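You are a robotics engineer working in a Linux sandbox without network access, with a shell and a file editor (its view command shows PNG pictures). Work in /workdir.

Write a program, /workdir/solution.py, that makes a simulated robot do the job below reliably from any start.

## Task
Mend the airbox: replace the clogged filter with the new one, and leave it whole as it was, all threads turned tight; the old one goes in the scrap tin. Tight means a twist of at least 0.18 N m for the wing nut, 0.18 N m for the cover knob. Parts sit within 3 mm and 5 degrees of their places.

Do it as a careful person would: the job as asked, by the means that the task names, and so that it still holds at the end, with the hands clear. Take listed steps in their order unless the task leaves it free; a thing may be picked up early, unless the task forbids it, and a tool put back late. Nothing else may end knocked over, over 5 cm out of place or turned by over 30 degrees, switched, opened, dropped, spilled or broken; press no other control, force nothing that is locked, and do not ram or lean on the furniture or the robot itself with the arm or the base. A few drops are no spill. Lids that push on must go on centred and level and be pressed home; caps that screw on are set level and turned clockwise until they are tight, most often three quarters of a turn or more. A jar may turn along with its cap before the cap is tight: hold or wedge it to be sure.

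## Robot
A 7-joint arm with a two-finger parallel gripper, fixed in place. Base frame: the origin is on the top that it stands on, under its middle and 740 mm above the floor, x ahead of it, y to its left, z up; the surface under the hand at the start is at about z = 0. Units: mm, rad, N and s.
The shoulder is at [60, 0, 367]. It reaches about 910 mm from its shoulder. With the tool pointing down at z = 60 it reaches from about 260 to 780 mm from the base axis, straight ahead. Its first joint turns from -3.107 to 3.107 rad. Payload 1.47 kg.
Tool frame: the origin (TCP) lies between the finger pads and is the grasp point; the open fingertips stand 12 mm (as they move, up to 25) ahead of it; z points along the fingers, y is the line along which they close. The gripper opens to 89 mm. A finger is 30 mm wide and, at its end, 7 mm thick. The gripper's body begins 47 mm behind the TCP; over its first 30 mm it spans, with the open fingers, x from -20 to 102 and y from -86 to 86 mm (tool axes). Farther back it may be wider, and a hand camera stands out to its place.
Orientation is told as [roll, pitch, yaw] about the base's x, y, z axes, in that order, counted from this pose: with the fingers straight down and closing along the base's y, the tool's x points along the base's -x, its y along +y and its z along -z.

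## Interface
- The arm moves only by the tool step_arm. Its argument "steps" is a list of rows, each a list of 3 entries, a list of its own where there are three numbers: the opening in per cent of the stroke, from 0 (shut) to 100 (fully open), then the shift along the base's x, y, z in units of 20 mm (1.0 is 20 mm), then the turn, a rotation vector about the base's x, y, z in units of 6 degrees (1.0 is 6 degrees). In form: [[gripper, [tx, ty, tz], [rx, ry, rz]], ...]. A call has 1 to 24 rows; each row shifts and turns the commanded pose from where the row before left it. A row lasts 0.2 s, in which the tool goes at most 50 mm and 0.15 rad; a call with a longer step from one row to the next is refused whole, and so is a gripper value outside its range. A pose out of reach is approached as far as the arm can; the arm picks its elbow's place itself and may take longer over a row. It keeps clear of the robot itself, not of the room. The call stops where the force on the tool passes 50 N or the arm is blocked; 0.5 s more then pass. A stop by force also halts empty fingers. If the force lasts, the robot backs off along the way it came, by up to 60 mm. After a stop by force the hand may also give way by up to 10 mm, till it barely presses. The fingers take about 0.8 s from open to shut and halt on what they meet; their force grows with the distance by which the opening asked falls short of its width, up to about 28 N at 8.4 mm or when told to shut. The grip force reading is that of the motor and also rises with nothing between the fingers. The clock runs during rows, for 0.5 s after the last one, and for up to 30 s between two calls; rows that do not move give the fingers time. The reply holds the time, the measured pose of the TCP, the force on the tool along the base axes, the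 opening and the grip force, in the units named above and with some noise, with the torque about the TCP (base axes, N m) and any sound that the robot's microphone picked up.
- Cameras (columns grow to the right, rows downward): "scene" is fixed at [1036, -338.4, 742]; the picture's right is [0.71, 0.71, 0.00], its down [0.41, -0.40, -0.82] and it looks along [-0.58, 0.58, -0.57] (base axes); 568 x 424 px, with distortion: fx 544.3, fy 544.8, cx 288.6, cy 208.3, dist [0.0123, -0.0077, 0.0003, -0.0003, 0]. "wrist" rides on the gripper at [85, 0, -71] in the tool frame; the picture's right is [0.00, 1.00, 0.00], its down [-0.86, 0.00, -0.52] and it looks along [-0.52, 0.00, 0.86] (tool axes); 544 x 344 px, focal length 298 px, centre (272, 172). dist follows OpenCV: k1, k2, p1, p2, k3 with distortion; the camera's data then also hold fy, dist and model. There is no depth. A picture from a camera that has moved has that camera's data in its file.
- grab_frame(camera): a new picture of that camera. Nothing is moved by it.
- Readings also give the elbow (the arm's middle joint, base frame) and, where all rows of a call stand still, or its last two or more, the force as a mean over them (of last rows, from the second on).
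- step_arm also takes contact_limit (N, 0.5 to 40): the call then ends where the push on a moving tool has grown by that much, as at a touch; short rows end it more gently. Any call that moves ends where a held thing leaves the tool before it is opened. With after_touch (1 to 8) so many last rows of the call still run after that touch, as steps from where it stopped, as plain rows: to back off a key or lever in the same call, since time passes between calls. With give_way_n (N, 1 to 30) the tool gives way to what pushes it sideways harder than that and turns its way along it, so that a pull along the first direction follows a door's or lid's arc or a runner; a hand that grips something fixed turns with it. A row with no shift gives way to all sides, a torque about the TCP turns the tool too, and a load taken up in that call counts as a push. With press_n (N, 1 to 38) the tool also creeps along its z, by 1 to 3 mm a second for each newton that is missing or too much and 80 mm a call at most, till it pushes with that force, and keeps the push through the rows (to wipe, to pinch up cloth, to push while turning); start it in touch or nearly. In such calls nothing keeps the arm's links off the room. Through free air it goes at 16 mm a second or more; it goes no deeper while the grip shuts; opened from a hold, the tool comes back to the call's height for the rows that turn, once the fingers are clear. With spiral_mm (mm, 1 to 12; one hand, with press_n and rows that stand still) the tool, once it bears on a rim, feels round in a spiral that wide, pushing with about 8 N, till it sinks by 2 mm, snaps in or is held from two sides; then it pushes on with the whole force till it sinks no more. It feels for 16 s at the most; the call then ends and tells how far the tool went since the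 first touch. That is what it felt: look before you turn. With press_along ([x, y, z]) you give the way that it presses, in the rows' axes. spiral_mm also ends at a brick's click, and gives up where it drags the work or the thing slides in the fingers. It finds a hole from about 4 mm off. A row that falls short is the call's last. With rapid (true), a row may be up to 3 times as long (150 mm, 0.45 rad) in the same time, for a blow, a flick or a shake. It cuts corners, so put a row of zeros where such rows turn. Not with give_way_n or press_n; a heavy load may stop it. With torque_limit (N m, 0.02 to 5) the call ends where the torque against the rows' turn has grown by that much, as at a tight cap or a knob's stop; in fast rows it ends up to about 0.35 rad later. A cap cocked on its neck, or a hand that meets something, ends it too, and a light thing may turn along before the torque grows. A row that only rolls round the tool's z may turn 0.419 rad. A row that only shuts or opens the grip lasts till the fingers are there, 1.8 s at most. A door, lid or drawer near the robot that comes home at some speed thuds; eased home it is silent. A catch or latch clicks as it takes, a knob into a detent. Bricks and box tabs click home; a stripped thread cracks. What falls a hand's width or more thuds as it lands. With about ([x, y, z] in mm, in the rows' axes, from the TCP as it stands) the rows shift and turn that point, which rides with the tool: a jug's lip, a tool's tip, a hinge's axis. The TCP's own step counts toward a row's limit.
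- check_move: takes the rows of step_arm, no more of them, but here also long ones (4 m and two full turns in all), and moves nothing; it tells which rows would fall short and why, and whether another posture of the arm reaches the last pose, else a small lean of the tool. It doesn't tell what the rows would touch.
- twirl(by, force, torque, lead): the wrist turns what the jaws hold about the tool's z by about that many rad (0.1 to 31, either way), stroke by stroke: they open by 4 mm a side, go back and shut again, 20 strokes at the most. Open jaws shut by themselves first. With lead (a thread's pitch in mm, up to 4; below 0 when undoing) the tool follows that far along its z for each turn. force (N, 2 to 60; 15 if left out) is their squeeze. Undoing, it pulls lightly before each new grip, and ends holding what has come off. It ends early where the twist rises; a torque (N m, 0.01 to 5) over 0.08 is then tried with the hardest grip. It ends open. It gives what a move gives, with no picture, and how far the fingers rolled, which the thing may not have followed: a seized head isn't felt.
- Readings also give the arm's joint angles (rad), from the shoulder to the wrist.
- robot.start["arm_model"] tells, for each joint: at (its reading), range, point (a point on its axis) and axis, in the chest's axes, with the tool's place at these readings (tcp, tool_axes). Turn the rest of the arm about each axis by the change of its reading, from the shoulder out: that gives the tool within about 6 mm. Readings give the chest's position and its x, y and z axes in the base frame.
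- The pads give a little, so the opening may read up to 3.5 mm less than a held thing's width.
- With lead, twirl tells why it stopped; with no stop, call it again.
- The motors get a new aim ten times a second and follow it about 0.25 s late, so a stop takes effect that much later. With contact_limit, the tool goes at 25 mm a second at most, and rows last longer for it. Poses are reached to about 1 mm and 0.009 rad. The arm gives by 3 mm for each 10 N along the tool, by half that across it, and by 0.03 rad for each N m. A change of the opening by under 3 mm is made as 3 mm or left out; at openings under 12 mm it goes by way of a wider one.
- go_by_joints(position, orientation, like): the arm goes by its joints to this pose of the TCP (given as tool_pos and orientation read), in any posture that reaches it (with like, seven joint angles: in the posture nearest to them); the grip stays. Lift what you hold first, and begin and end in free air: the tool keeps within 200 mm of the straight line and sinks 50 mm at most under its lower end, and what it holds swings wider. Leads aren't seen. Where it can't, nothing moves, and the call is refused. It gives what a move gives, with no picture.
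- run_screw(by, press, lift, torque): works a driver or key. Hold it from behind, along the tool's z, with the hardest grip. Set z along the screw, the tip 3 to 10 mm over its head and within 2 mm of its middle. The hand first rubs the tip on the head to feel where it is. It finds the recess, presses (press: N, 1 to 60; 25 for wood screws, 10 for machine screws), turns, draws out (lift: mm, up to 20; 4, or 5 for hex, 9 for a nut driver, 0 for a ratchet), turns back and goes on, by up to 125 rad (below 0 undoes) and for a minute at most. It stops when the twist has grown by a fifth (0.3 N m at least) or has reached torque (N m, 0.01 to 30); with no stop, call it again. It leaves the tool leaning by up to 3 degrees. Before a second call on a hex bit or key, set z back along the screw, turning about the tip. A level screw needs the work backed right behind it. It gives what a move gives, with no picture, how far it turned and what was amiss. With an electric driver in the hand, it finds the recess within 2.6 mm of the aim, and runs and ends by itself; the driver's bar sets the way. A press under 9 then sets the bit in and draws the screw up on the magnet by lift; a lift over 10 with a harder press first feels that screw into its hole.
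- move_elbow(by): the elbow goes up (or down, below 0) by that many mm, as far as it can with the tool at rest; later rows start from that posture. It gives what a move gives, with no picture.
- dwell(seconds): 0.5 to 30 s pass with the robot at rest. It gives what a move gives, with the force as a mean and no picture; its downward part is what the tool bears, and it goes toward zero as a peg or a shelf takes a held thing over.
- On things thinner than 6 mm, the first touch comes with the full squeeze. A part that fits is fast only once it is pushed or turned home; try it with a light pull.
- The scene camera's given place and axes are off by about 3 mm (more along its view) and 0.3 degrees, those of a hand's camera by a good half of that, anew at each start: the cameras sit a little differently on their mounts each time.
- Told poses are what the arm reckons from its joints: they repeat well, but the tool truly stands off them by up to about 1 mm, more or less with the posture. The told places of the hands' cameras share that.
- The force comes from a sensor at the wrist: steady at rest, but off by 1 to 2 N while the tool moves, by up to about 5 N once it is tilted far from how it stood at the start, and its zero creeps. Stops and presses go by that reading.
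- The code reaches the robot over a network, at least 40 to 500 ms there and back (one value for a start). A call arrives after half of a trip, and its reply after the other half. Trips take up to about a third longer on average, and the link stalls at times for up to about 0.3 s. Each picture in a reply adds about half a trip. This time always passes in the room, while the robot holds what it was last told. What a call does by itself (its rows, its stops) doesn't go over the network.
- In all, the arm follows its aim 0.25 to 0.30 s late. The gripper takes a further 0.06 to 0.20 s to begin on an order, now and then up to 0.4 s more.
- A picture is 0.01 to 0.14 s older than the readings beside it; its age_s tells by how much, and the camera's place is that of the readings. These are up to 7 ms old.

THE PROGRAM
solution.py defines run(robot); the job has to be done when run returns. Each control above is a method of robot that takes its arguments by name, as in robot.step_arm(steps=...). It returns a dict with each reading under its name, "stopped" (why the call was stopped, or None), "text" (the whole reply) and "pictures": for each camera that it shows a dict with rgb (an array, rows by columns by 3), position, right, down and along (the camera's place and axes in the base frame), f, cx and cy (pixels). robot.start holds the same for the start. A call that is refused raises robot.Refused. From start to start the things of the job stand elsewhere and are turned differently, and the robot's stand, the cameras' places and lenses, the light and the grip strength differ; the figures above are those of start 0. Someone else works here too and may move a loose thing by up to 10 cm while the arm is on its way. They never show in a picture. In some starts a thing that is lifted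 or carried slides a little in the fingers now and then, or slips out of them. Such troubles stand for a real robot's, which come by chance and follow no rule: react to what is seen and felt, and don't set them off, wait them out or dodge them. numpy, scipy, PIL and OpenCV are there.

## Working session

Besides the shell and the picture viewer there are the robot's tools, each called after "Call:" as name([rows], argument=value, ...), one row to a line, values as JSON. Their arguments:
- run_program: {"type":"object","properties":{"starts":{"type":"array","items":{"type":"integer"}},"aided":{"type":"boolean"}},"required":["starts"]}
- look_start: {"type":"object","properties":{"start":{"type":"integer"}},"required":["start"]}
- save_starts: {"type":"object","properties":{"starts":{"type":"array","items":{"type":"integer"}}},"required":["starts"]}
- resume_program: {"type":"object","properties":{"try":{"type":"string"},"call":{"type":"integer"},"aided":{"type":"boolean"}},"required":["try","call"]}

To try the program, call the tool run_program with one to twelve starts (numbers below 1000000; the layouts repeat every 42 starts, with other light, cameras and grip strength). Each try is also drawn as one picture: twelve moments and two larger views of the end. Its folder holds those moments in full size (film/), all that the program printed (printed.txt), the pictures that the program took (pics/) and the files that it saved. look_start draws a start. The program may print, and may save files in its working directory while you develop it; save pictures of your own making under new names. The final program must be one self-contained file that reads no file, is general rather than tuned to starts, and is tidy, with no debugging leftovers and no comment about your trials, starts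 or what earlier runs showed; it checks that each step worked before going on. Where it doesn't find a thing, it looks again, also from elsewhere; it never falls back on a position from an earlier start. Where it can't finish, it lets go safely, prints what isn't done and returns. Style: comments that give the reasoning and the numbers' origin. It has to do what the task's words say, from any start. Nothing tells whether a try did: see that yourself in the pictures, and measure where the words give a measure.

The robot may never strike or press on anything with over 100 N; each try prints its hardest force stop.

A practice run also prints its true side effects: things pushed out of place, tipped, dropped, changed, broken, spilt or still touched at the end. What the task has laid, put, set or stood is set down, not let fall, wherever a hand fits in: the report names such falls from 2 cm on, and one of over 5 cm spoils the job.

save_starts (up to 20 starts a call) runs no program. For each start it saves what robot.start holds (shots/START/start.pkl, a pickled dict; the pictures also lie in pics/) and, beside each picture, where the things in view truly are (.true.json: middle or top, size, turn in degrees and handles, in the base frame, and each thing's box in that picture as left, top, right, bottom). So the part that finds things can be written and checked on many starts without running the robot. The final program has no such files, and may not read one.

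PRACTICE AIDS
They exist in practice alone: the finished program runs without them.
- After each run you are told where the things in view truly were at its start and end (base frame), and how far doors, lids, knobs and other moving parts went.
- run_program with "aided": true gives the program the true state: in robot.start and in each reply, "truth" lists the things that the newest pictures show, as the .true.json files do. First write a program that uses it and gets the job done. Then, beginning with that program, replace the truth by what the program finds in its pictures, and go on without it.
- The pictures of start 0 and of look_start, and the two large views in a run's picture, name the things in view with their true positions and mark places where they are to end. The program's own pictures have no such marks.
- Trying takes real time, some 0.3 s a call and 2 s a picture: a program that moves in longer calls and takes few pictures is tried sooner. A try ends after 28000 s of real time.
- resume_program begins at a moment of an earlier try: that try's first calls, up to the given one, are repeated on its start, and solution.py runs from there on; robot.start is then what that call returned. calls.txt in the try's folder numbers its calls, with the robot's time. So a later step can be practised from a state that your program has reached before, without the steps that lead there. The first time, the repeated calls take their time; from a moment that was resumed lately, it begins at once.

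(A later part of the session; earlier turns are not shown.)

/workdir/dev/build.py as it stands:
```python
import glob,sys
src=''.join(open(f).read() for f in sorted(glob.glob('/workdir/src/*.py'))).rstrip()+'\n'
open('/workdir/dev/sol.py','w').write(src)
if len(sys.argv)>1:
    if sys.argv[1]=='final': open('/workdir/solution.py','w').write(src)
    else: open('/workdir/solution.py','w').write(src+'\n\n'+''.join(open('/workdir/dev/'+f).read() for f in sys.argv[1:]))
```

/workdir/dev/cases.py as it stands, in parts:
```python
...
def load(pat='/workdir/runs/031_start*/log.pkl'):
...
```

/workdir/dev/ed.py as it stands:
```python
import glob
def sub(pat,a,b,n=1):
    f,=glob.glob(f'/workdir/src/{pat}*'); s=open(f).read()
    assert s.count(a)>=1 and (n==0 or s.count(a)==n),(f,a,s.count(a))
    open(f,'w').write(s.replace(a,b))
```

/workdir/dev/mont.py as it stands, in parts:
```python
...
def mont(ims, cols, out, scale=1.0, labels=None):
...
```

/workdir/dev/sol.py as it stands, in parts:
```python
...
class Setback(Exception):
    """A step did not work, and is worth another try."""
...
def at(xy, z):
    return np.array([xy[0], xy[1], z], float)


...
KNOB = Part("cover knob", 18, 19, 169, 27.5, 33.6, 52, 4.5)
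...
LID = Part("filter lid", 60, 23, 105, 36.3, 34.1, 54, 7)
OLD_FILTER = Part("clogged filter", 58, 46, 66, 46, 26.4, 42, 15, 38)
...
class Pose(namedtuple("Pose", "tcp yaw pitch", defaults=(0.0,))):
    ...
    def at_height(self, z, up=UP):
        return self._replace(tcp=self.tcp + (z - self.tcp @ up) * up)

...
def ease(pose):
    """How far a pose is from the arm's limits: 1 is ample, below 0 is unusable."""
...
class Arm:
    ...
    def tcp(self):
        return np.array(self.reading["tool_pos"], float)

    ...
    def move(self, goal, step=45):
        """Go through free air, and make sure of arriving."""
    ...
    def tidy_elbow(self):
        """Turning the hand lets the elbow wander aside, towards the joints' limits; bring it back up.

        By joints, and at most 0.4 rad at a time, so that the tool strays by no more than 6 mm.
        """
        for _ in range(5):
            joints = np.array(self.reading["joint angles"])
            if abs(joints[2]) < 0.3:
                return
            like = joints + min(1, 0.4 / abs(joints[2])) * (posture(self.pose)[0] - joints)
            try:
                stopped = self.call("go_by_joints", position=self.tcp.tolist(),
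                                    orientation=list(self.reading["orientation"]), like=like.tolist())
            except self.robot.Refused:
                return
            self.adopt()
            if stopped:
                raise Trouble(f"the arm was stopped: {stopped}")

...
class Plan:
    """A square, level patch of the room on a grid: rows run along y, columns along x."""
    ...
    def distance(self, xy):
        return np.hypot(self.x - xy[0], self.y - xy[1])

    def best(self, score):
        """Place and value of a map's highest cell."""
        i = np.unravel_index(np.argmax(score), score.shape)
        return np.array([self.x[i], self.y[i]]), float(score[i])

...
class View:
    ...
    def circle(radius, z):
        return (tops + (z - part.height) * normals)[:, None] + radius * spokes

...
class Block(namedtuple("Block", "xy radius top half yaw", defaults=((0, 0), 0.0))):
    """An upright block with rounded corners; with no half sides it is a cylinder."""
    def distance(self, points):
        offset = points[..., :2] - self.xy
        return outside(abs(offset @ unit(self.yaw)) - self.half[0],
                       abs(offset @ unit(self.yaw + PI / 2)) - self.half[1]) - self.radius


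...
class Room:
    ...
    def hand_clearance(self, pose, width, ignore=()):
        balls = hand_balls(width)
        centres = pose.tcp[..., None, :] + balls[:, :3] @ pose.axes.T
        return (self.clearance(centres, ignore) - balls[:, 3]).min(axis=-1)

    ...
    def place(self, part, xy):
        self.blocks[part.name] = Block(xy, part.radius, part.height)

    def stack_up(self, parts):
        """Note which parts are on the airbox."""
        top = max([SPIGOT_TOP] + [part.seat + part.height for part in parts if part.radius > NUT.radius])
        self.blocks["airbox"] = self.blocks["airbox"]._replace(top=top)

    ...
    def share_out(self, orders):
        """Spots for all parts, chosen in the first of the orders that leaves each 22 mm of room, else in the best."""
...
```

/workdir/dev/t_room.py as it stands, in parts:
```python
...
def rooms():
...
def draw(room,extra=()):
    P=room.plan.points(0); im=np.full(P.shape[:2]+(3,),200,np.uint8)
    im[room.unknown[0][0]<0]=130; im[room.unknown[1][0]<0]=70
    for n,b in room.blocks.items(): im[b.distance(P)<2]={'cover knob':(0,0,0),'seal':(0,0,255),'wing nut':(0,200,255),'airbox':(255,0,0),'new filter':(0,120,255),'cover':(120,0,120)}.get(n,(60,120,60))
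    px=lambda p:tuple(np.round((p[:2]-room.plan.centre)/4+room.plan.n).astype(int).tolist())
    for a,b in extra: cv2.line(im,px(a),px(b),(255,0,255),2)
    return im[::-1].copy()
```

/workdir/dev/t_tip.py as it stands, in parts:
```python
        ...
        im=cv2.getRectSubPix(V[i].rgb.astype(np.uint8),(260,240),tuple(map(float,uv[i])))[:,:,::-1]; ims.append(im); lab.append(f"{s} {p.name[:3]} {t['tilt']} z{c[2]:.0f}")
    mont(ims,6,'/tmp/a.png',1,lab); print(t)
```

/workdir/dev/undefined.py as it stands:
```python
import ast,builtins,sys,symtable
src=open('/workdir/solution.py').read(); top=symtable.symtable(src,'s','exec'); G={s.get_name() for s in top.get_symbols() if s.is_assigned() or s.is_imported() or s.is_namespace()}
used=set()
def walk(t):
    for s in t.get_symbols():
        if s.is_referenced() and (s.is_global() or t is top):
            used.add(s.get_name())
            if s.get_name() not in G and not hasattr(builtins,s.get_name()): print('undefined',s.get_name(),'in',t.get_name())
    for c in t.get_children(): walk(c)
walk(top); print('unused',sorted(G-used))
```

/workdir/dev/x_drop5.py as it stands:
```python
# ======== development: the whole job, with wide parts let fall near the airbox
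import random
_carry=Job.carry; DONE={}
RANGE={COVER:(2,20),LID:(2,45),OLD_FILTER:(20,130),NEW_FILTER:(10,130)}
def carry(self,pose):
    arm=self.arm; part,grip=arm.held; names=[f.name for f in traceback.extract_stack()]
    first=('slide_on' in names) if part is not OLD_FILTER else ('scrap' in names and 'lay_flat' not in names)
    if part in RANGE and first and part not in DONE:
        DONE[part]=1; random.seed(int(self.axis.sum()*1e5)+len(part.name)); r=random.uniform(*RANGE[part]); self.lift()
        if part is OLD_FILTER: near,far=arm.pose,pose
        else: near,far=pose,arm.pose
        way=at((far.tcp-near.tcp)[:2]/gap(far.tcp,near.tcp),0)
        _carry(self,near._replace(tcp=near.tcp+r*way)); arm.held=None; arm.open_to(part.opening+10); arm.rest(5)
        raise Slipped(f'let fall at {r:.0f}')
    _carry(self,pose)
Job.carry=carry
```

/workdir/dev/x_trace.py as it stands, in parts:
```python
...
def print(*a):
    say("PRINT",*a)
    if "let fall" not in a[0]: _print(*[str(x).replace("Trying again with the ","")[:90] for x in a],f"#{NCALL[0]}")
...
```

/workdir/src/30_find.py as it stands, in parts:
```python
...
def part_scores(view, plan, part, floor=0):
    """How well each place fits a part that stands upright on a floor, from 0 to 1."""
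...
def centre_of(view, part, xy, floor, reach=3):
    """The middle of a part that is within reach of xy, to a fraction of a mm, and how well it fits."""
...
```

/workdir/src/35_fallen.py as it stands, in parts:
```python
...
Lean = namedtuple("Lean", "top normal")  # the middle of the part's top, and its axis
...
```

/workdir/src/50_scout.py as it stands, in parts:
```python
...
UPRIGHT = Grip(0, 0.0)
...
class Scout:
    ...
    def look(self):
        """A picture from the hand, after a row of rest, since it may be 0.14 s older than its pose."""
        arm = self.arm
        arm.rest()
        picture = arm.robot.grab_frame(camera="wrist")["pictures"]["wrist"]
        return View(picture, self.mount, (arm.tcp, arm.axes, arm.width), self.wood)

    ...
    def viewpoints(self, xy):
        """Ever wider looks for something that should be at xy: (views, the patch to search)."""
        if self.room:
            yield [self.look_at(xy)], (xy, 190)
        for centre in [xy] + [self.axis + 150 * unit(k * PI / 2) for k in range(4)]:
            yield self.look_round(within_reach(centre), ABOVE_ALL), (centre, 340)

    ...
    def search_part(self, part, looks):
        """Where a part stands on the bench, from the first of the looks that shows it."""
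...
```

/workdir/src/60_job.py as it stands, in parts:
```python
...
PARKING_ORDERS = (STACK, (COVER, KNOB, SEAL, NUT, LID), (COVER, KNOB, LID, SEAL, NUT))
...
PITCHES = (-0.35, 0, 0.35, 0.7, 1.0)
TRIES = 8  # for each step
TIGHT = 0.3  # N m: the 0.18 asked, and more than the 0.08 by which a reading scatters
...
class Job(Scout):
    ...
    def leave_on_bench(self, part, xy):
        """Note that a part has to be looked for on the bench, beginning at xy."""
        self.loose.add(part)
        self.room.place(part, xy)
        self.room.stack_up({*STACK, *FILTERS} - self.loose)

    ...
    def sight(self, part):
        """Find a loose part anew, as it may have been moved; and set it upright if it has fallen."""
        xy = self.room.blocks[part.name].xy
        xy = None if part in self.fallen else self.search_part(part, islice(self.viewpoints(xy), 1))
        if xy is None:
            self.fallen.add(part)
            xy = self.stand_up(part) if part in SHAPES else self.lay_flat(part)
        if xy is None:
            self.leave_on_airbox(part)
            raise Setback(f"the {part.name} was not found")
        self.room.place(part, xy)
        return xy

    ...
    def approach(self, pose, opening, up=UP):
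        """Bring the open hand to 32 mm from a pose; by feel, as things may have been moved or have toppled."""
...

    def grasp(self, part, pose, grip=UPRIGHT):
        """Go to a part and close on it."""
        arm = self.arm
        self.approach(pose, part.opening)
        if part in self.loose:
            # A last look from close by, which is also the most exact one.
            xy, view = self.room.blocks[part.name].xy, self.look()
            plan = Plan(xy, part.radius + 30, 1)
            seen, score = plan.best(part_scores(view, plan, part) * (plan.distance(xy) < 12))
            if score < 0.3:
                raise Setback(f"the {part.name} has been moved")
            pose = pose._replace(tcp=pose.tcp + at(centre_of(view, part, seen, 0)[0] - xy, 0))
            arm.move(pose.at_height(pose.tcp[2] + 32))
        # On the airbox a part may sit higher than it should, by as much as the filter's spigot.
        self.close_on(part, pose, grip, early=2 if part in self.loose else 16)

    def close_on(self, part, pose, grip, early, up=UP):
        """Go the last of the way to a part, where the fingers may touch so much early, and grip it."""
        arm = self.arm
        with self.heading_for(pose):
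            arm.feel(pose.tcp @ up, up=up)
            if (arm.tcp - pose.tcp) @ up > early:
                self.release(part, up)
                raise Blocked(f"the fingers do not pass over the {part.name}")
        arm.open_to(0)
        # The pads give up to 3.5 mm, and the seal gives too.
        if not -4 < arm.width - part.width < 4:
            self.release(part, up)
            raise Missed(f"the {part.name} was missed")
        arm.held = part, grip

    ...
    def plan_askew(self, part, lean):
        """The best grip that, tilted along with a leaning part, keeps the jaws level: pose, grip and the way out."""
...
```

```bash
cd /workdir && cat > /tmp/e2.py <<'EOF'
import sys; sys.path.insert(0,'/workdir/dev')
from ed import sub
sub('60','raise Missed(','raise Setback(')
s=open('/workdir/src/60_job.py').read()
a=s.index('    def grasp(self, part, pose, grip=UPRIGHT):'); b=s.index('    def close_on(self')
s=s[:a]+'''    def grasp(self, part, pose, grip=UPRIGHT):
        """Go to a part and close on it. One that is not on the airbox as it should be has to be looked for."""
        try:
            self.approach(pose, part.opening)
            if part in self.loose:
                self.close_on(part, self.aim_closely(part, pose), grip, early=2)
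            else:
                # It may sit higher than it should, by as much as the filter's spigot.
                self.close_on(part, pose, grip, early=16)
        except Setback:
            if part not in self.loose:
                self.leave_on_bench(part, self.axis)
            raise

    def aim_closely(self, part, pose):
        """Correct a pose on the bench by a last look from close by, which is also the most exact one."""
        xy, view = self.room.blocks[part.name].xy, self.look()
        plan = Plan(xy, part.radius + 30, 1)
        seen, score = plan.best(part_scores(view, plan, part) * (plan.distance(xy) < 12))
        if score < 0.3:
            raise Setback(f"the {part.name} has been moved")
        pose = pose._replace(tcp=pose.tcp + at(centre_of(view, part, seen, 0)[0] - xy, 0))
        self.arm.move(pose.at_height(pose.tcp[2] + 32))
        return pose

'''+s[b:]
open('/workdir/src/60_job.py','w').write(s)
sub('60','TRIES = 8','TRIES = 10')
EOF
python3 /tmp/e2.py; python3 dev/build.py; python3 dev/undefined.py; for s in 2 6 7; do grep -h "lean_of\|DROP\|PRINT" runs/041_start$s/log.txt | cut -c1-160 | head -30; echo; done; cat dev/lg.py
```

```text
unused ['STK']
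PRINT Trying again with the cover: it slipped out of the fingers.
DROP cover hand [479.0, 239.0, 214.0] fall 97 r 0 -> [480.0, 240.0, 117.0] tilt 0 moved 1 #103
   = lean_of ('cover', 0.09, [549.0, 279.0, 99.0], [0.91, -0.19, 0.37])
   = lean_of ('cover', 0.06, [527.0, 294.0, 98.0], [0.53, 0.8, 0.28])
   = lean_of ('cover', 0.09, [529.0, 287.0, 60.0], [0.72, 0.7, -0.04])
   = lean_of ('cover', 0.11, [529.0, 298.0, 100.0], [-0.92, -0.12, 0.38])
   = lean_of ('cover', 0.08, [528.0, 298.0, 83.0], [0.66, 0.75, 0.01])
   = lean_of ('cover', 0.07, [98.0, 245.0, 125.0], [-0.24, 0.74, 0.63])
   = lean_of ('cover', 0.1, [526.0, 180.0, 77.0], [0.65, -0.75, -0.07])
   = lean_of ('cover', 0.12, [496.0, 170.0, 72.0], [0.21, -0.96, -0.17])
PRINT Trying again with the cover: the cover was not found.
PRINT Trying again with the clogged filter: let fall at 67.
DROP clogged filter hand [508.0, 222.0, 264.0] fall 218 r 33 -> [520.0, 276.0, 127.0] tilt 76 moved 55 #393
   = lean_of ('clogged filter', 0.27, [489.0, 328.0, 80.0], [0.65, -0.48, 0.59])
   = lean_of ('clogged filter', 0.74, [538.0, 281.0, 130.0], [0.92, 0.26, 0.28])
PRINT Trying again with the clogged filter: the arm cannot reach a pose that it needs.
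   = lean_of ('clogged filter', 0.58, [539.0, 284.0, 125.0], [0.94, 0.24, 0.26])
   = lean_of ('clogged filter', 0.75, [540.0, 281.0, 132.0], [0.93, 0.27, 0.25])
PRINT Trying again with the clogged filter: the arm cannot reach a pose that it needs.
   = lean_of ('clogged filter', 0.73, [541.0, 280.0, 134.0], [0.93, 0.27, 0.24])
   = lean_of ('clogged filter', 0.76, [540.0, 281.0, 132.0], [0.93, 0.26, 0.24])
PRINT Trying again with the clogged filter: the arm cannot reach a pose that it needs.
   = lean_of ('clogged filter', 0.71, [541.0, 279.0, 135.0], [0.93, 0.27, 0.24])
   = lean_of ('clogged filter', 0.72, [540.0, 281.0, 133.0], [0.93, 0.26, 0.25])
PRINT Trying again with the clogged filter: the arm cannot reach a pose that it needs.
   = lean_of ('clogged filter', 0.62, [545.0, 273.0, 146.0], [0.93, 0.29, 0.21])
   = lean_of ('clogged filter', 0.77, [540.0, 281.0, 133.0], [0.93, 0.25, 0.25])
PRINT Trying again with the clogged filter: the arm cannot reach a pose that it needs.
   = lean_of ('clogged filter', 0.79, [542.0, 278.0, 135.0], [0.94, 0.26, 0.24])
   = lean_of ('clogged filter', 0.78, [539.0, 281.0, 133.0], [0.93, 0.27, 0.25])

PRINT Trying again with the cover: it slipped out of the fingers.
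DROP cover hand [292.0, -530.0, 221.0] fall 104 r 1 -> [290.0, -530.0, 117.0] tilt 0 moved 2 #103
   = lean_of ('cover', 0.06, [240.0, -582.0, 122.0], [-0.81, -0.5, 0.31])
   = lean_of ('cover', 0.09, [359.0, -507.0, 98.0], [0.89, 0.33, 0.33])
   = lean_of ('cover', 0.07, [338.0, -468.0, 84.0], [0.5, 0.86, -0.13])
   = lean_of ('cover', 0.06, [359.0, -559.0, 74.0], [0.88, -0.47, -0.1])
   = lean_of ('cover', 0.07, [362.0, -518.0, 83.0], [0.8, 0.6, 0.08])
   = lean_of ('cover', 0.11, [237.0, -584.0, 81.0], [-0.61, -0.79, 0.02])
   = lean_of ('cover', 0.07, [214.0, -551.0, 92.0], [-0.99, -0.12, -0.12])
   = lean_of ('cover', 0.1, [344.0, -594.0, 94.0], [0.65, -0.73, 0.22])
   = lean_of ('cover', 0.12, [360.0, -550.0, 69.0], [0.96, -0.27, 0.0])
PRINT Trying again with the cover: the cover was not found.
PRINT Trying again with the clogged filter: let fall at 113.
DROP clogged filter hand [255.0, -610.0, 263.0] fall 217 r 88 -> [232.0, -658.0, 57.0] tilt 90 moved 54 #399
   = lean_of ('clogged filter', 0.51, [221.0, -643.0, 51.0], [-0.71, 0.7, 0.06])
   = lean_of ('clogged filter', 0.72, [218.0, -641.0, 62.0], [-0.7, 0.71, -0.01])
PRINT Trying again with the clogged filter: something is in the hand's way.
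   = lean_of ('clogged filter', 0.75, [219.0, -643.0, 57.0], [-0.71, 0.71, -0.0])
   = lean_of ('clogged filter', 0.65, [218.0, -643.0, 57.0], [-0.72, 0.69, 0.02])
PRINT Trying again with the clogged filter: something is in the hand's way.
   = lean_of ('clogged filter', 0.16, [242.0, -635.0, 57.0], [-0.2, 0.83, 0.53])
   = lean_of ('clogged filter', 0.87, [219.0, -643.0, 59.0], [-0.7, 0.71, 0.01])
PRINT Trying again with the clogged filter: something is in the hand's way.
   = lean_of ('clogged filter', 0.78, [217.0, -641.0, 60.0], [-0.73, 0.69, -0.01])
   = lean_of ('clogged filter', 0.7, [216.0, -639.0, 65.0], [-0.7, 0.71, -0.02])
PRINT Trying again with the clogged filter: something is in the hand's way.
   = lean_of ('clogged filter', 0.17, [244.0, -639.0, 66.0], [-0.3, 0.74, 0.6])
   = lean_of ('clogged filter', 0.89, [218.0, -642.0, 61.0], [-0.7, 0.72, 0.0])
PRINT Trying again with the clogged filter: something is in the hand's way.
   = lean_of ('clogged filter', 0.75, [218.0, -643.0, 59.0], [-0.72, 0.7, -0.01])

PRINT Trying again with the clogged filter: let fall at 56.
DROP clogged filter hand [198.0, 500.0, 264.0] fall 218 r 28 -> [209.0, 541.0, 126.0] tilt 79 moved 42 #276
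   = lean_of ('clogged filter', 0.28, [250.0, 568.0, 39.0], [-0.92, -0.38, 0.1])
   = lean_of ('clogged filter', 0.36, [198.0, 524.0, 122.0], [-0.53, -0.84, -0.1])
PRINT Trying again with the clogged filter: something is in the hand's way.
   = lean_of ('clogged filter', 0.32, [172.0, 584.0, 70.0], [0.54, 0.77, 0.34])
   = lean_of ('clogged filter', 0.87, [221.0, 557.0, 132.0], [0.54, 0.82, 0.21])
PRINT Trying again with the clogged filter: the arm cannot reach a pose that it needs.
   = lean_of ('clogged filter', 0.64, [219.0, 559.0, 127.0], [0.53, 0.82, 0.21])
   = lean_of ('clogged filter', 0.87, [221.0, 557.0, 131.0], [0.52, 0.83, 0.2])
PRINT Trying again with the clogged filter: the arm cannot reach a pose that it needs.
   = lean_of ('clogged filter', 0.7, [224.0, 557.0, 132.0], [0.53, 0.83, 0.19])
   = lean_of ('clogged filter', 0.89, [221.0, 557.0, 132.0], [0.53, 0.83, 0.19])
PRINT Trying again with the clogged filter: the arm cannot reach a pose that it needs.
   = lean_of ('clogged filter', 0.53, [200.0, 563.0, 112.0], [0.58, 0.8, 0.16])
   = lean_of ('clogged filter', 0.91, [221.0, 558.0, 132.0], [0.52, 0.83, 0.2])
PRINT Trying again with the clogged filter: the arm cannot reach a pose that it needs.
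   = lean_of ('clogged filter', 0.61, [224.0, 557.0, 132.0], [0.53, 0.82, 0.19])
   = lean_of ('clogged filter', 0.86, [221.0, 557.0, 131.0], [0.51, 0.83, 0.2])
PRINT Trying again with the clogged filter: the arm cannot reach a pose that it needs.
   = lean_of ('clogged filter', 0.57, [224.0, 558.0, 134.0], [0.53, 0.83, 0.2])
   = lean_of ('clogged filter', 0.89, [221.0, 557.0, 131.0], [0.52, 0.83, 0.2])
PRINT Giving up: the arm cannot reach a pose that it needs. Not done: put the clogged filter in the tin, fit the new filter, put on the filter lid, put on the w

import sys,re
# lg.py run start a b : compact log of calls a..b  (-q joints, -o orientation, -s skip calls)
run,s,a,b=sys.argv[1:5]; on=False
for l in open(f'/workdir/runs/{int(run):03d}_start{s}/log.txt').read().split('\n'):
    m=re.match(r'\s+#(\d+)',l)
    if m:
        on=int(a)<=int(m[1])<=int(b)
        if '-s' in sys.argv: continue
    if not on or not re.match(r'\s*(#|>|PIC|=|PRINT|DROP)',l): continue
    if '-q' not in sys.argv: l=re.sub(r' q:\[[^]]*\]','',l)
    l=re.sub(r' (posit|orien|like)=\[[^]]*\],?|(orient|like)=\[[^]]*\],?','',l); l=re.sub(r'positi=\[[^]]*\],?','',l)
    if '-t' not in sys.argv: l=re.sub(r' T:\[[^,]*,[^,]*,([^]]*)\]',r' T\1',l)
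    l=re.sub(r' mF:\[[^]]*\]| g:[\d.]+','',l) if '-t' not in sys.argv else l
    l=l.replace('-0.0,','0,').replace('[0.0,','[0,').replace(',0.0,',',0,').replace(',-0.0]',',0]').replace(',0.0]',',0]').replace(' step','').replace(' d[0,0,0]','').replace(' r[0,0,0]','')
    l=re.sub(r'o:\[[^,]*,[^,]*,([^]]*)\]',r'o:\1',l) if '-o' not in sys.argv else l
    print(l.strip()[:300])
```

```bash
cd /workdir && cat > /tmp/e3.py <<'EOF'
import sys; sys.path.insert(0,'/workdir/dev')
from ed import sub
sub('50','''LEAN_FOUND = 0.125  # the same for a leaning part, whose score is not scaled up; a lid upside down gets 0.11
''','')
sub('50','''        for views, patch in self.viewpoints(blocks[part.name].xy):
            xy = self.search_part(part, [(views, patch)])
''','''        # Other things fit by up to 0.12. The lid's rims are faint, and it gets 0.11 when upside down.
        enough = 0.125 if part is LID else 0.2
        for views, patch in self.viewpoints(blocks[part.name].xy):
            xy = self.search_part(part, [(views, patch)])
''')
sub('50','LEAN_FOUND / 2','enough / 2'); sub('50','LEAN_FOUND','enough')
EOF
python3 /tmp/e3.py; python3 dev/build.py; cd dev; cat > t_ask.py <<'EOF'
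from t_room import *
R=dict(rooms())
for s,top,n in ((2,[540,281,133],[.93,.26,.25]),(6,[218,-642,59],[-.71,.71,0]),(7,[221,557,132],[.53,.83,.2])):
    j=Job.__new__(Job); j.room=R[s]; j.axis=j.room.axis; j.room.blocks['stud']=Block(j.axis,5,188); j.room.stack_up(set())
    n=np.array(n)/np.linalg.norm(n); ma=j.room.merit_along; out=[]
    def spy(way,w,ig):
        m=ma(way,w,ig); out.append((round(m,1),round(way[0].pitch,2),round(ease(way[0]),2),round(j.room.hand_clearance(way[0],w,ig+['unknown'])),way[0].tcp.round().tolist())); return m
    j.room.merit_along=spy
    p,g,nn=j.plan_askew(OLD_FILTER,Lean(np.array(top,float),n)); print(s,j.axis.round(),p,g,nn.round(2))
    for o in sorted(out,reverse=True)[:6]: print('    ',o)
EOF
python3 t_ask.py
```

```text
2 [479. 239.] Pose(tcp=array([558.18415681, 241.12342541, 142.73646147]), yaw=np.float64(-2.868982833609171), pitch=np.float64(-0.3674680894318969)) Grip(side=1, pitch=0.95, higher=9) [0.93 0.26 0.25]
     (5.0, np.float64(-0.37), 1, 51, [558.0, 241.0, 143.0])
     (np.float64(2.1), np.float64(-0.37), 1, 63, [535.0, 325.0, 143.0])
     (np.float64(-131.9), np.float64(-0.74), np.float64(-0.28), 39, [550.0, 239.0, 138.0])
     (np.float64(-177.4), np.float64(-0.74), np.float64(-0.92), 55, [527.0, 322.0, 138.0])
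     (-334.6, np.float64(1.28), -4.27, 1, [484.0, 310.0, 126.0])
     (-384.4, np.float64(1.28), -4.94, -3, [508.0, 227.0, 126.0])
6 [ 291. -529.] Pose(tcp=array([ 181.01831534, -666.25376259,   66.7274473 ]), yaw=np.float64(-7.068583470577034), pitch=np.float64(-0.6207963267948967)) Grip(side=-1, pitch=0.95, higher=9) [-0.71  0.71  0.  ]
     (-9.3, np.float64(-0.62), 0.41, 32, [181.0, -666.0, 67.0])
     (-54.0, np.float64(-0.62), -0.45, -16, [242.0, -605.0, 67.0])
     (-106.9, np.float64(-0.99), -0.99, 20, [187.0, -673.0, 64.0])
     (-120.7, np.float64(1.03), -1.2, 20, [187.0, -673.0, 64.0])
     (-204.8, np.float64(-0.99), -2.39, -25, [249.0, -611.0, 64.0])
     (-215.8, np.float64(1.03), -2.56, -26, [249.0, -611.0, 64.0])
7 [170. 508.] Pose(tcp=array([261.4133663 , 539.83384231, 141.36409611]), yaw=np.float64(-2.13908317545744), pitch=np.float64(-0.4204312218745172)) Grip(side=1, pitch=0.95, higher=9) [0.53 0.83 0.2 ]
     (np.float64(3.9), np.float64(-0.42), 1, 59, [261.0, 540.0, 141.0])
     (np.float64(-53.0), np.float64(-0.42), np.float64(0.77), 49, [188.0, 586.0, 141.0])
     (np.float64(-231.0), np.float64(-0.79), np.float64(-1.62), 49, [257.0, 533.0, 137.0])
     (np.float64(-281.4), np.float64(-0.79), np.float64(-2.33), 37, [184.0, 579.0, 137.0])
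     (-317.3, np.float64(1.23), -4.03, -11, [160.0, 541.0, 128.0])
     (-373.3, np.float64(1.23), -4.79, -6, [233.0, 495.0, 128.0])
```

```bash
cd /workdir; for f in runs/0{24,27,28,29,30,31,34,36,37,39,41}_start*/log.txt; do [ -f $f ] && grep -h -A1 "slipped out" $f | grep "^DROP" | sed "s|^|${f:5:12} |"; done 2>/dev/null | cut -c1-170 | sort -k3,4
```

```text
(no output)
```

```bash
cd /workdir && for f in runs/0{24,27,28,29,30,31,34,36,37,39,41}_start*/log.txt; do [ -f $f ] && awk -v f=${f:5:12} '/slipped out/{w=1} /let fall/{w=0} /^DROP/&&w{print f,$0; w=0}' $f; done 2>/dev/null | cut -c1-170 | sort -k3,4; ls runs | cut -c1-3 | uniq -c | tr '\n' ' '
```

```text
039_start96/ DROP clogged filter hand [494.0, 20.0, 263.0] fall 217 r 249 -> [448.0, 1.0, 57.0] tilt 90 moved 49 #277
031_start0/l DROP cover hand [480.0, 240.0, 221.0] fall 104 r 0 -> [480.0, 239.0, 117.0] tilt 0 moved 1 #252
034_start44/ DROP cover hand [591.0, 38.0, 304.0] fall 187 r 229 -> [568.0, 38.0, 51.0] tilt 0 moved 23 #470
036_start59/ DROP cover hand [600.0, 69.0, 233.0] fall 116 r 251 -> [598.0, 70.0, 51.0] tilt 0 moved 3 #105
037_start58/ DROP cover hand [238.0, 411.0, 315.0] fall 198 r 226 -> [239.0, 411.0, 51.0] tilt 0 moved 1 #103
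041_start0/l DROP cover hand [480.0, 240.0, 220.0] fall 104 r 1 -> [480.0, 240.0, 117.0] tilt 0 moved 0 #102
041_start2/l DROP cover hand [479.0, 239.0, 214.0] fall 97 r 0 -> [480.0, 240.0, 117.0] tilt 0 moved 1 #103
041_start6/l DROP cover hand [292.0, -530.0, 221.0] fall 104 r 1 -> [290.0, -530.0, 117.0] tilt 0 moved 2 #103
036_start58/ DROP cover knob hand [439.0, 112.0, 225.0] fall 197 r 179 -> [435.0, 145.0, 10.0] tilt 0 moved 34 #87
037_start58/ DROP cover knob hand [438.0, 112.0, 224.0] fall 196 r 179 -> [379.0, -74.0, 10.0] tilt 180 moved 195 #570
037_start58/ DROP cover knob hand [479.0, -30.0, 225.0] fall 197 r 325 -> [476.0, -44.0, 10.0] tilt 180 moved 14 #873
037_start58/ DROP cover knob hand [511.0, -0.0, 224.0] fall 197 r 302 -> [428.0, -40.0, 10.0] tilt 180 moved 92 #702
037_start58/ DROP cover knob hand [512.0, -2.0, 224.0] fall 197 r 303 -> [477.0, -30.0, 10.0] tilt 180 moved 45 #835
034_start29/ DROP filter lid hand [510.0, -60.0, 153.0] fall 116 r 326 -> [505.0, -59.0, 12.0] tilt 0 moved 5 #336
034_start43/ DROP filter lid hand [100.0, -540.0, 233.0] fall 197 r 210 -> [61.0, -521.0, 12.0] tilt 0 moved 43 #311
034_start53/ DROP filter lid hand [152.0, 442.0, 138.0] fall 102 r 305 -> [155.0, 441.0, 12.0] tilt 0 moved 3 #260
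034_start53/ DROP filter lid hand [161.0, 411.0, 235.0] fall 198 r 279 -> [152.0, 443.0, 12.0] tilt 0 moved 33 #243
034_start55/ DROP filter lid hand [580.0, 22.0, 201.0] fall 165 r 308 -> [578.0, 19.0, 12.0] tilt 0 moved 3 #316
037_start58/ DROP filter lid hand [468.0, 1.0, 195.0] fall 158 r 293 -> [468.0, 12.0, 12.0] tilt 0 moved 11 #354
041_start11/ DROP filter lid hand [148.0, 402.0, 167.0] fall 131 r 282 -> [153.0, 394.0, 12.0] tilt 0 moved 9 #634
034_start49/ DROP new filter hand [122.0, 410.0, 243.0] fall 197 r 109 -> [72.0, 423.0, 54.0] tilt 42 moved 52 #291
037_start58/ DROP new filter hand [246.0, 198.0, 178.0] fall 132 r 206 -> [249.0, 245.0, 23.0] tilt 0 moved 48 #311
041_start5/l DROP new filter hand [329.0, 475.0, 118.0] fall 72 r 208 -> [337.0, 431.0, 23.0] tilt 180 moved 45 #438
039_start92/ DROP seal hand [740.0, 110.0, 50.0] fall 23 r 291 -> [741.0, 111.0, 6.0] tilt 0 moved 1 #132
041_start11/ DROP seal hand [325.0, 294.0, 224.0] fall 197 r 76 -> [470.0, 382.0, 6.0] tilt 0 moved 169 #130
037_start87/ DROP wing nut hand [530.0, 102.0, 225.0] fall 197 r 196 -> [529.0, 101.0, 10.0] tilt 0 moved 1 #344
041_start1/l DROP wing nut hand [106.0, -608.0, 225.0] fall 197 r 185 -> [158.0, -631.0, 10.0] tilt 0 moved 57 #231
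041_start11/ DROP wing nut hand [268.0, 431.0, 47.0] fall 19 r 220 -> [270.0, 431.0, 10.0] tilt 0 moved 2 #310
      1 003       1 004       1 005       1 006       1 007       1 008       1 009       1 010       1 011       1 012       1 013       1 014       1 015       1 016       1 017       1 018      12 019       4 020      12 021       4 022       1 023       1 024       1 025       1 026      12 027      12 028       1 029       1 030       8 031      12 032      10 033      12 034      12 035      12 036      12 037      12 038       3 039      12 040      12 041 
```

```bash
cd /workdir && ls runs/038_start99 runs/038_start99/pics | head -80; cat runs/038_start99/printed.txt | head; cat dev/mont.py
```

```text
runs/038_start99:
calls.txt
film
film.png
pics
printed.txt
solution.py

runs/038_start99/pics:
000_scene.json
000_scene.png
000_wrist.json
000_wrist.png
006_wrist.json
006_wrist.png
010_wrist.json
010_wrist.png
014_wrist.json
014_wrist.png
017_wrist.json
017_wrist.png
021_wrist.json
021_wrist.png
027_wrist.json
027_wrist.png
030_wrist.json
030_wrist.png
034_wrist.json
034_wrist.png
037_wrist.json
037_wrist.png
1005_wrist.json
1005_wrist.png
1013_wrist.json
1013_wrist.png
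1021_wrist.json
1021_wrist.png
1026_wrist.json
1026_wrist.png
1029_wrist.json
1029_wrist.png
1032_wrist.json
1032_wrist.png
1035_wrist.json
1035_wrist.png
1040_wrist.json
1040_wrist.png
1049_wrist.json
1049_wrist.png
1057_wrist.json
1057_wrist.png
1074_wrist.json
1074_wrist.png
1079_wrist.json
1079_wrist.png
1086_wrist.json
1086_wrist.png
1094_wrist.json
1094_wrist.png
1100_wrist.json
1100_wrist.png
1103_wrist.json
1103_wrist.png
1106_wrist.json
1106_wrist.png
1109_wrist.json
1109_wrist.png
1115_wrist.json
1115_wrist.png
1122_wrist.json
1122_wrist.png
1130_wrist.json
1130_wrist.png
1135_wrist.json
1135_wrist.png
1138_wrist.json
1138_wrist.png
1142_wrist.json
1142_wrist.png
1145_wrist.json
Trying again with the cover: the cover does not go on.
Trying again with the cover knob: it slipped out of the fingers.
Trying again with the cover knob: the cover knob was not found.
Trying again with the cover knob: the fingers do not pass over the cover knob.
Trying again with the cover knob: the cover knob was missed.
Trying again with the cover knob: the cover knob was not found.
Trying again with the cover knob: the cover knob was missed.
Trying again with the cover knob: the cover knob was not found.
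Giving up: the cover knob was missed. Not done: put on the cover knob.
import cv2, sys, numpy as np
def mont(ims, cols, out, scale=1.0, labels=None):
    h=max(i.shape[0] for i in ims); w=max(i.shape[1] for i in ims)
    rows=(len(ims)+cols-1)//cols
    M=np.zeros((rows*h,cols*w,3),np.uint8)
    for k,i in enumerate(ims):
        r,c=divmod(k,cols)
        i=i.copy()
        if i.ndim==2: i=cv2.cvtColor(i,cv2.COLOR_GRAY2BGR)
        if labels: cv2.putText(i,str(labels[k]),(4,18),0,0.6,(0,255,0),2)
        M[r*h:r*h+i.shape[0],c*w:c*w+i.shape[1]]=i
    if scale!=1: M=cv2.resize(M,None,fx=scale,fy=scale,interpolation=cv2.INTER_AREA if scale<1 else cv2.INTER_CUBIC)
    cv2.imwrite(out,M)
if __name__=='__main__':
    out=sys.argv[1]; cols=int(sys.argv[2]); sc=float(sys.argv[3])
    fs=sys.argv[4:]
    mont([cv2.imread(f) for f in fs],cols,out,sc,[f.split('/')[-1][:-4] for f in fs])
```

```bash
cd /workdir && python3 - <<'EOF'
import glob,json,numpy as np,cv2,sys,re
sys.path.insert(0,'dev')
from sol import *
from mont import mont
fs=sorted(glob.glob('runs/038_start99/pics/*_wrist.json'),key=lambda f:int(re.search(r'(\d+)_wrist',f)[1]))
print(json.load(open(fs[3])))
P=np.array([-111,308,15.]); out=[]
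for f in fs:
    n=int(re.search(r'(\d+)_wrist',f)[1]); j=json.load(open(f)); im=cv2.imread(f.replace('json','png'))
    o=np.array(j['position']); A=np.array([j[k] for k in('right','down','along')]); c=A@(P-o)
    u,v=272+j['f']*c[0]/c[2],172+j['f']*c[1]/c[2]
    if c[2]>0 and 10<u<534 and 10<v<300: out.append((n,round(c[2]),im,u,v))
print([(n,d) for n,d,*_ in out])
sel=out[:2]+sorted([o for o in out if o[0]>500],key=lambda o:o[1])[:4]
ims=[cv2.circle(im.copy(),(int(u),int(v)),30,(0,255,0),1) for n,d,im,u,v in sel]
mont(ims,3,'/tmp/a.png',1,[s[0] for s in sel])
EOF
```

```text
{'position': [198.1, 648.5, 471.3], 'right': [0.8863, 0.4632, -0.0019], 'down': [0.3974, -0.7585, 0.5164], 'along': [0.2378, -0.4583, -0.8563], 'f': 298.0, 'cx': 272.0, 'cy': 172.0, 'age_s': 0.025}
[(17, 658), (365, 370), (388, 336), (392, 336), (491, 416), (500, 334), (580, 450), (765, 383), (768, 520), (805, 540), (993, 385), (996, 520), (1032, 542), (1214, 384), (1217, 520), (1253, 541)]
```

View /tmp/a.png

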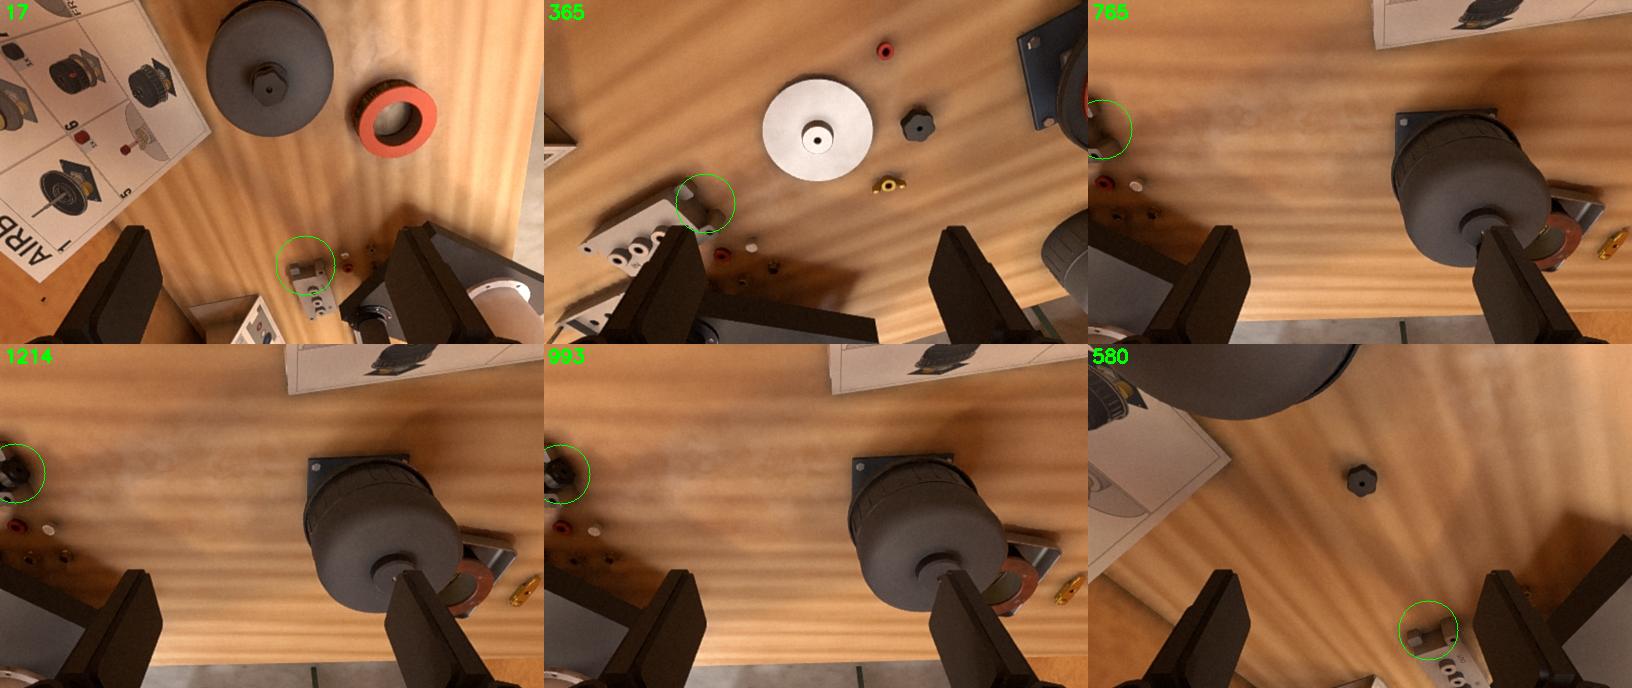

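```bash
cd /workdir/dev && cat > t_spots.py <<'EOF'
from t_room import *
from mont import mont
ims=[];lab=[]
for s,room in rooms():
    room.blocks['stud']=Block(room.axis,5,188)
    sp=room.share_out(PARKING_ORDERS)
    for p,xy in sp.items(): room.place(p,xy)
    ims.append(draw(room,[(room.axis,sp[KNOB])])); lab.append(s)
mont(ims,6,'/tmp/a.png',1,lab)
EOF
time OMP_NUM_THREADS=1 python3 t_spots.py
```

```text
real	0m42.923s
user	0m42.677s
sys	0m0.184s
```

View /tmp/a.png

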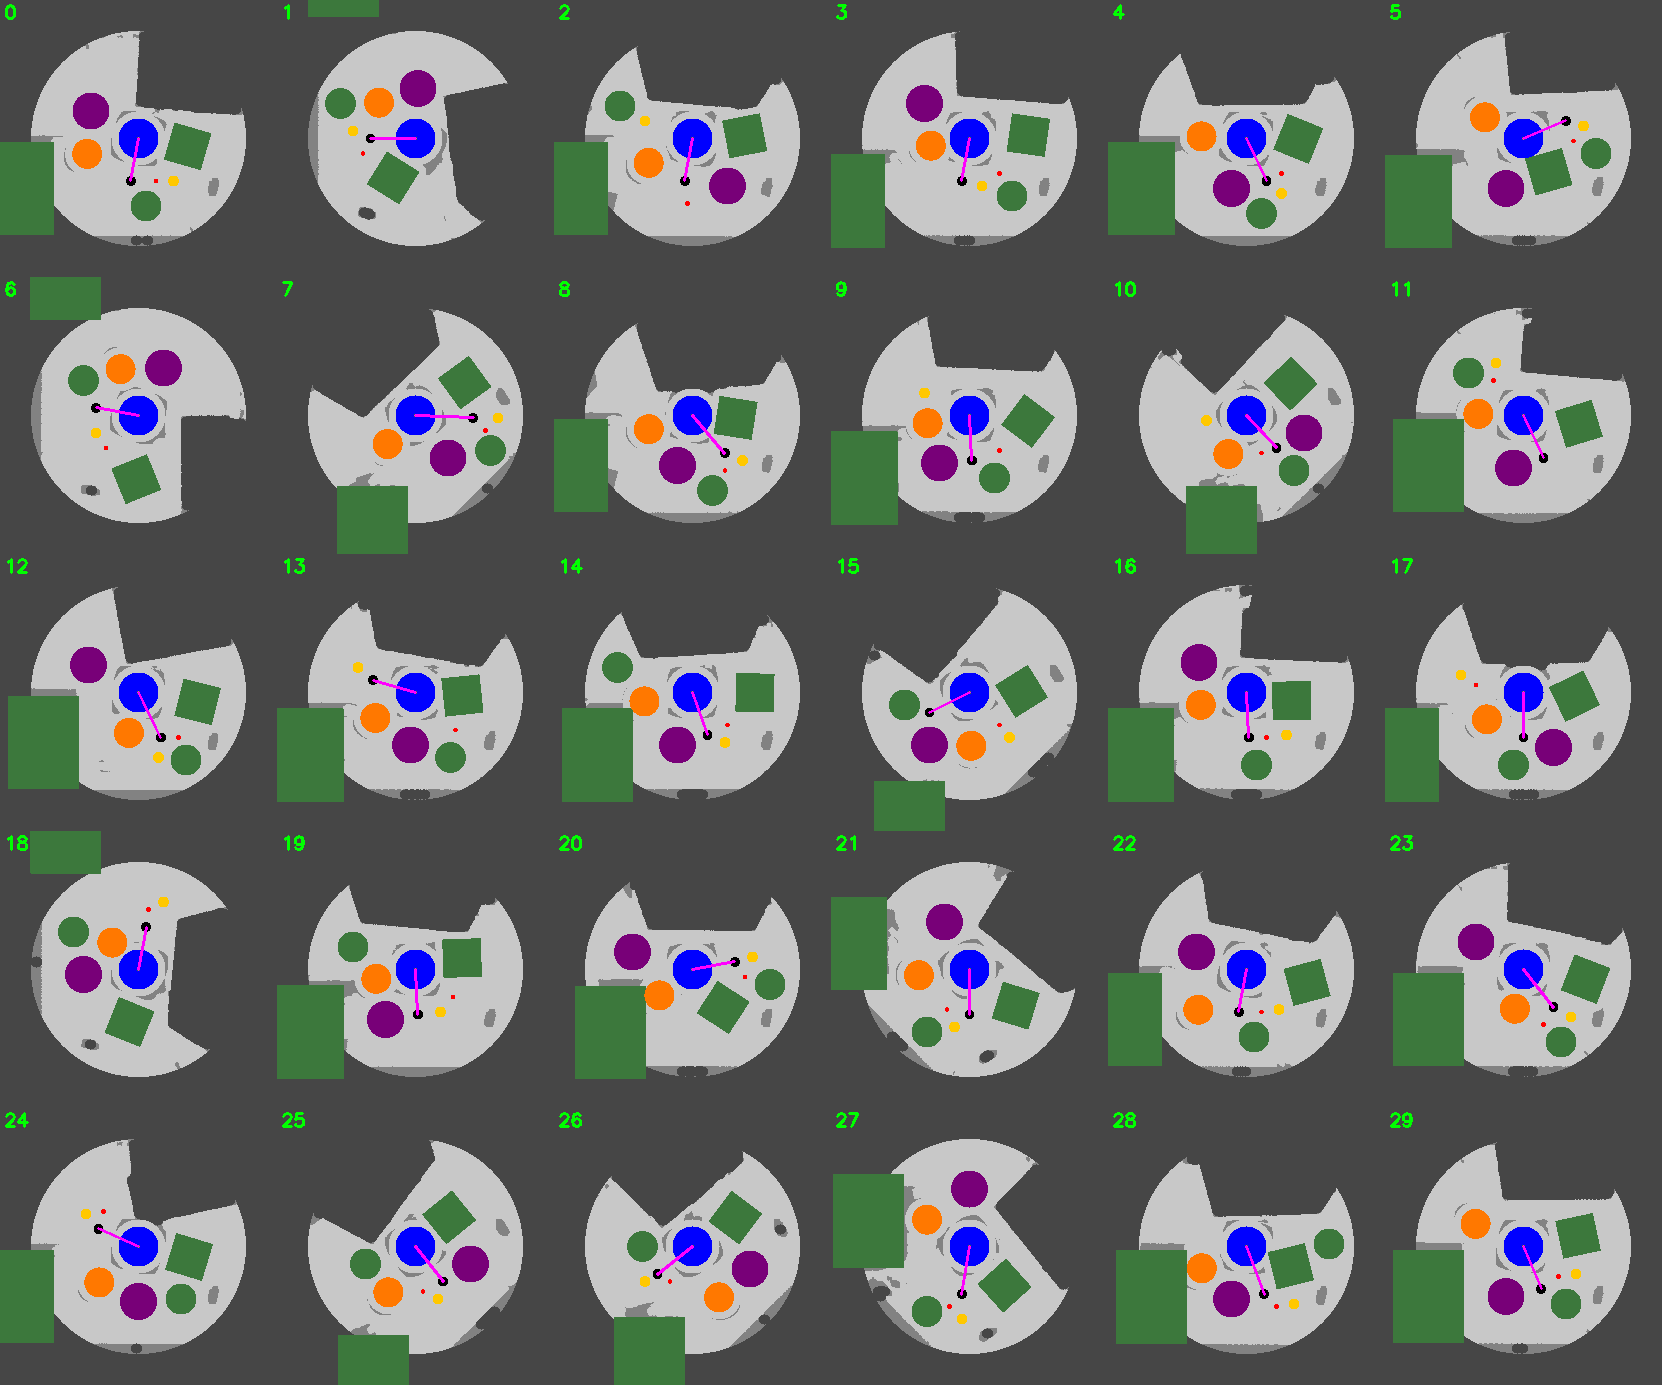

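```bash
cd /workdir && python3 dev/build.py x_log.py x_trace.py x_drop5.py && python3 dev/undefined.py
```

```text
unused ['STK']
```

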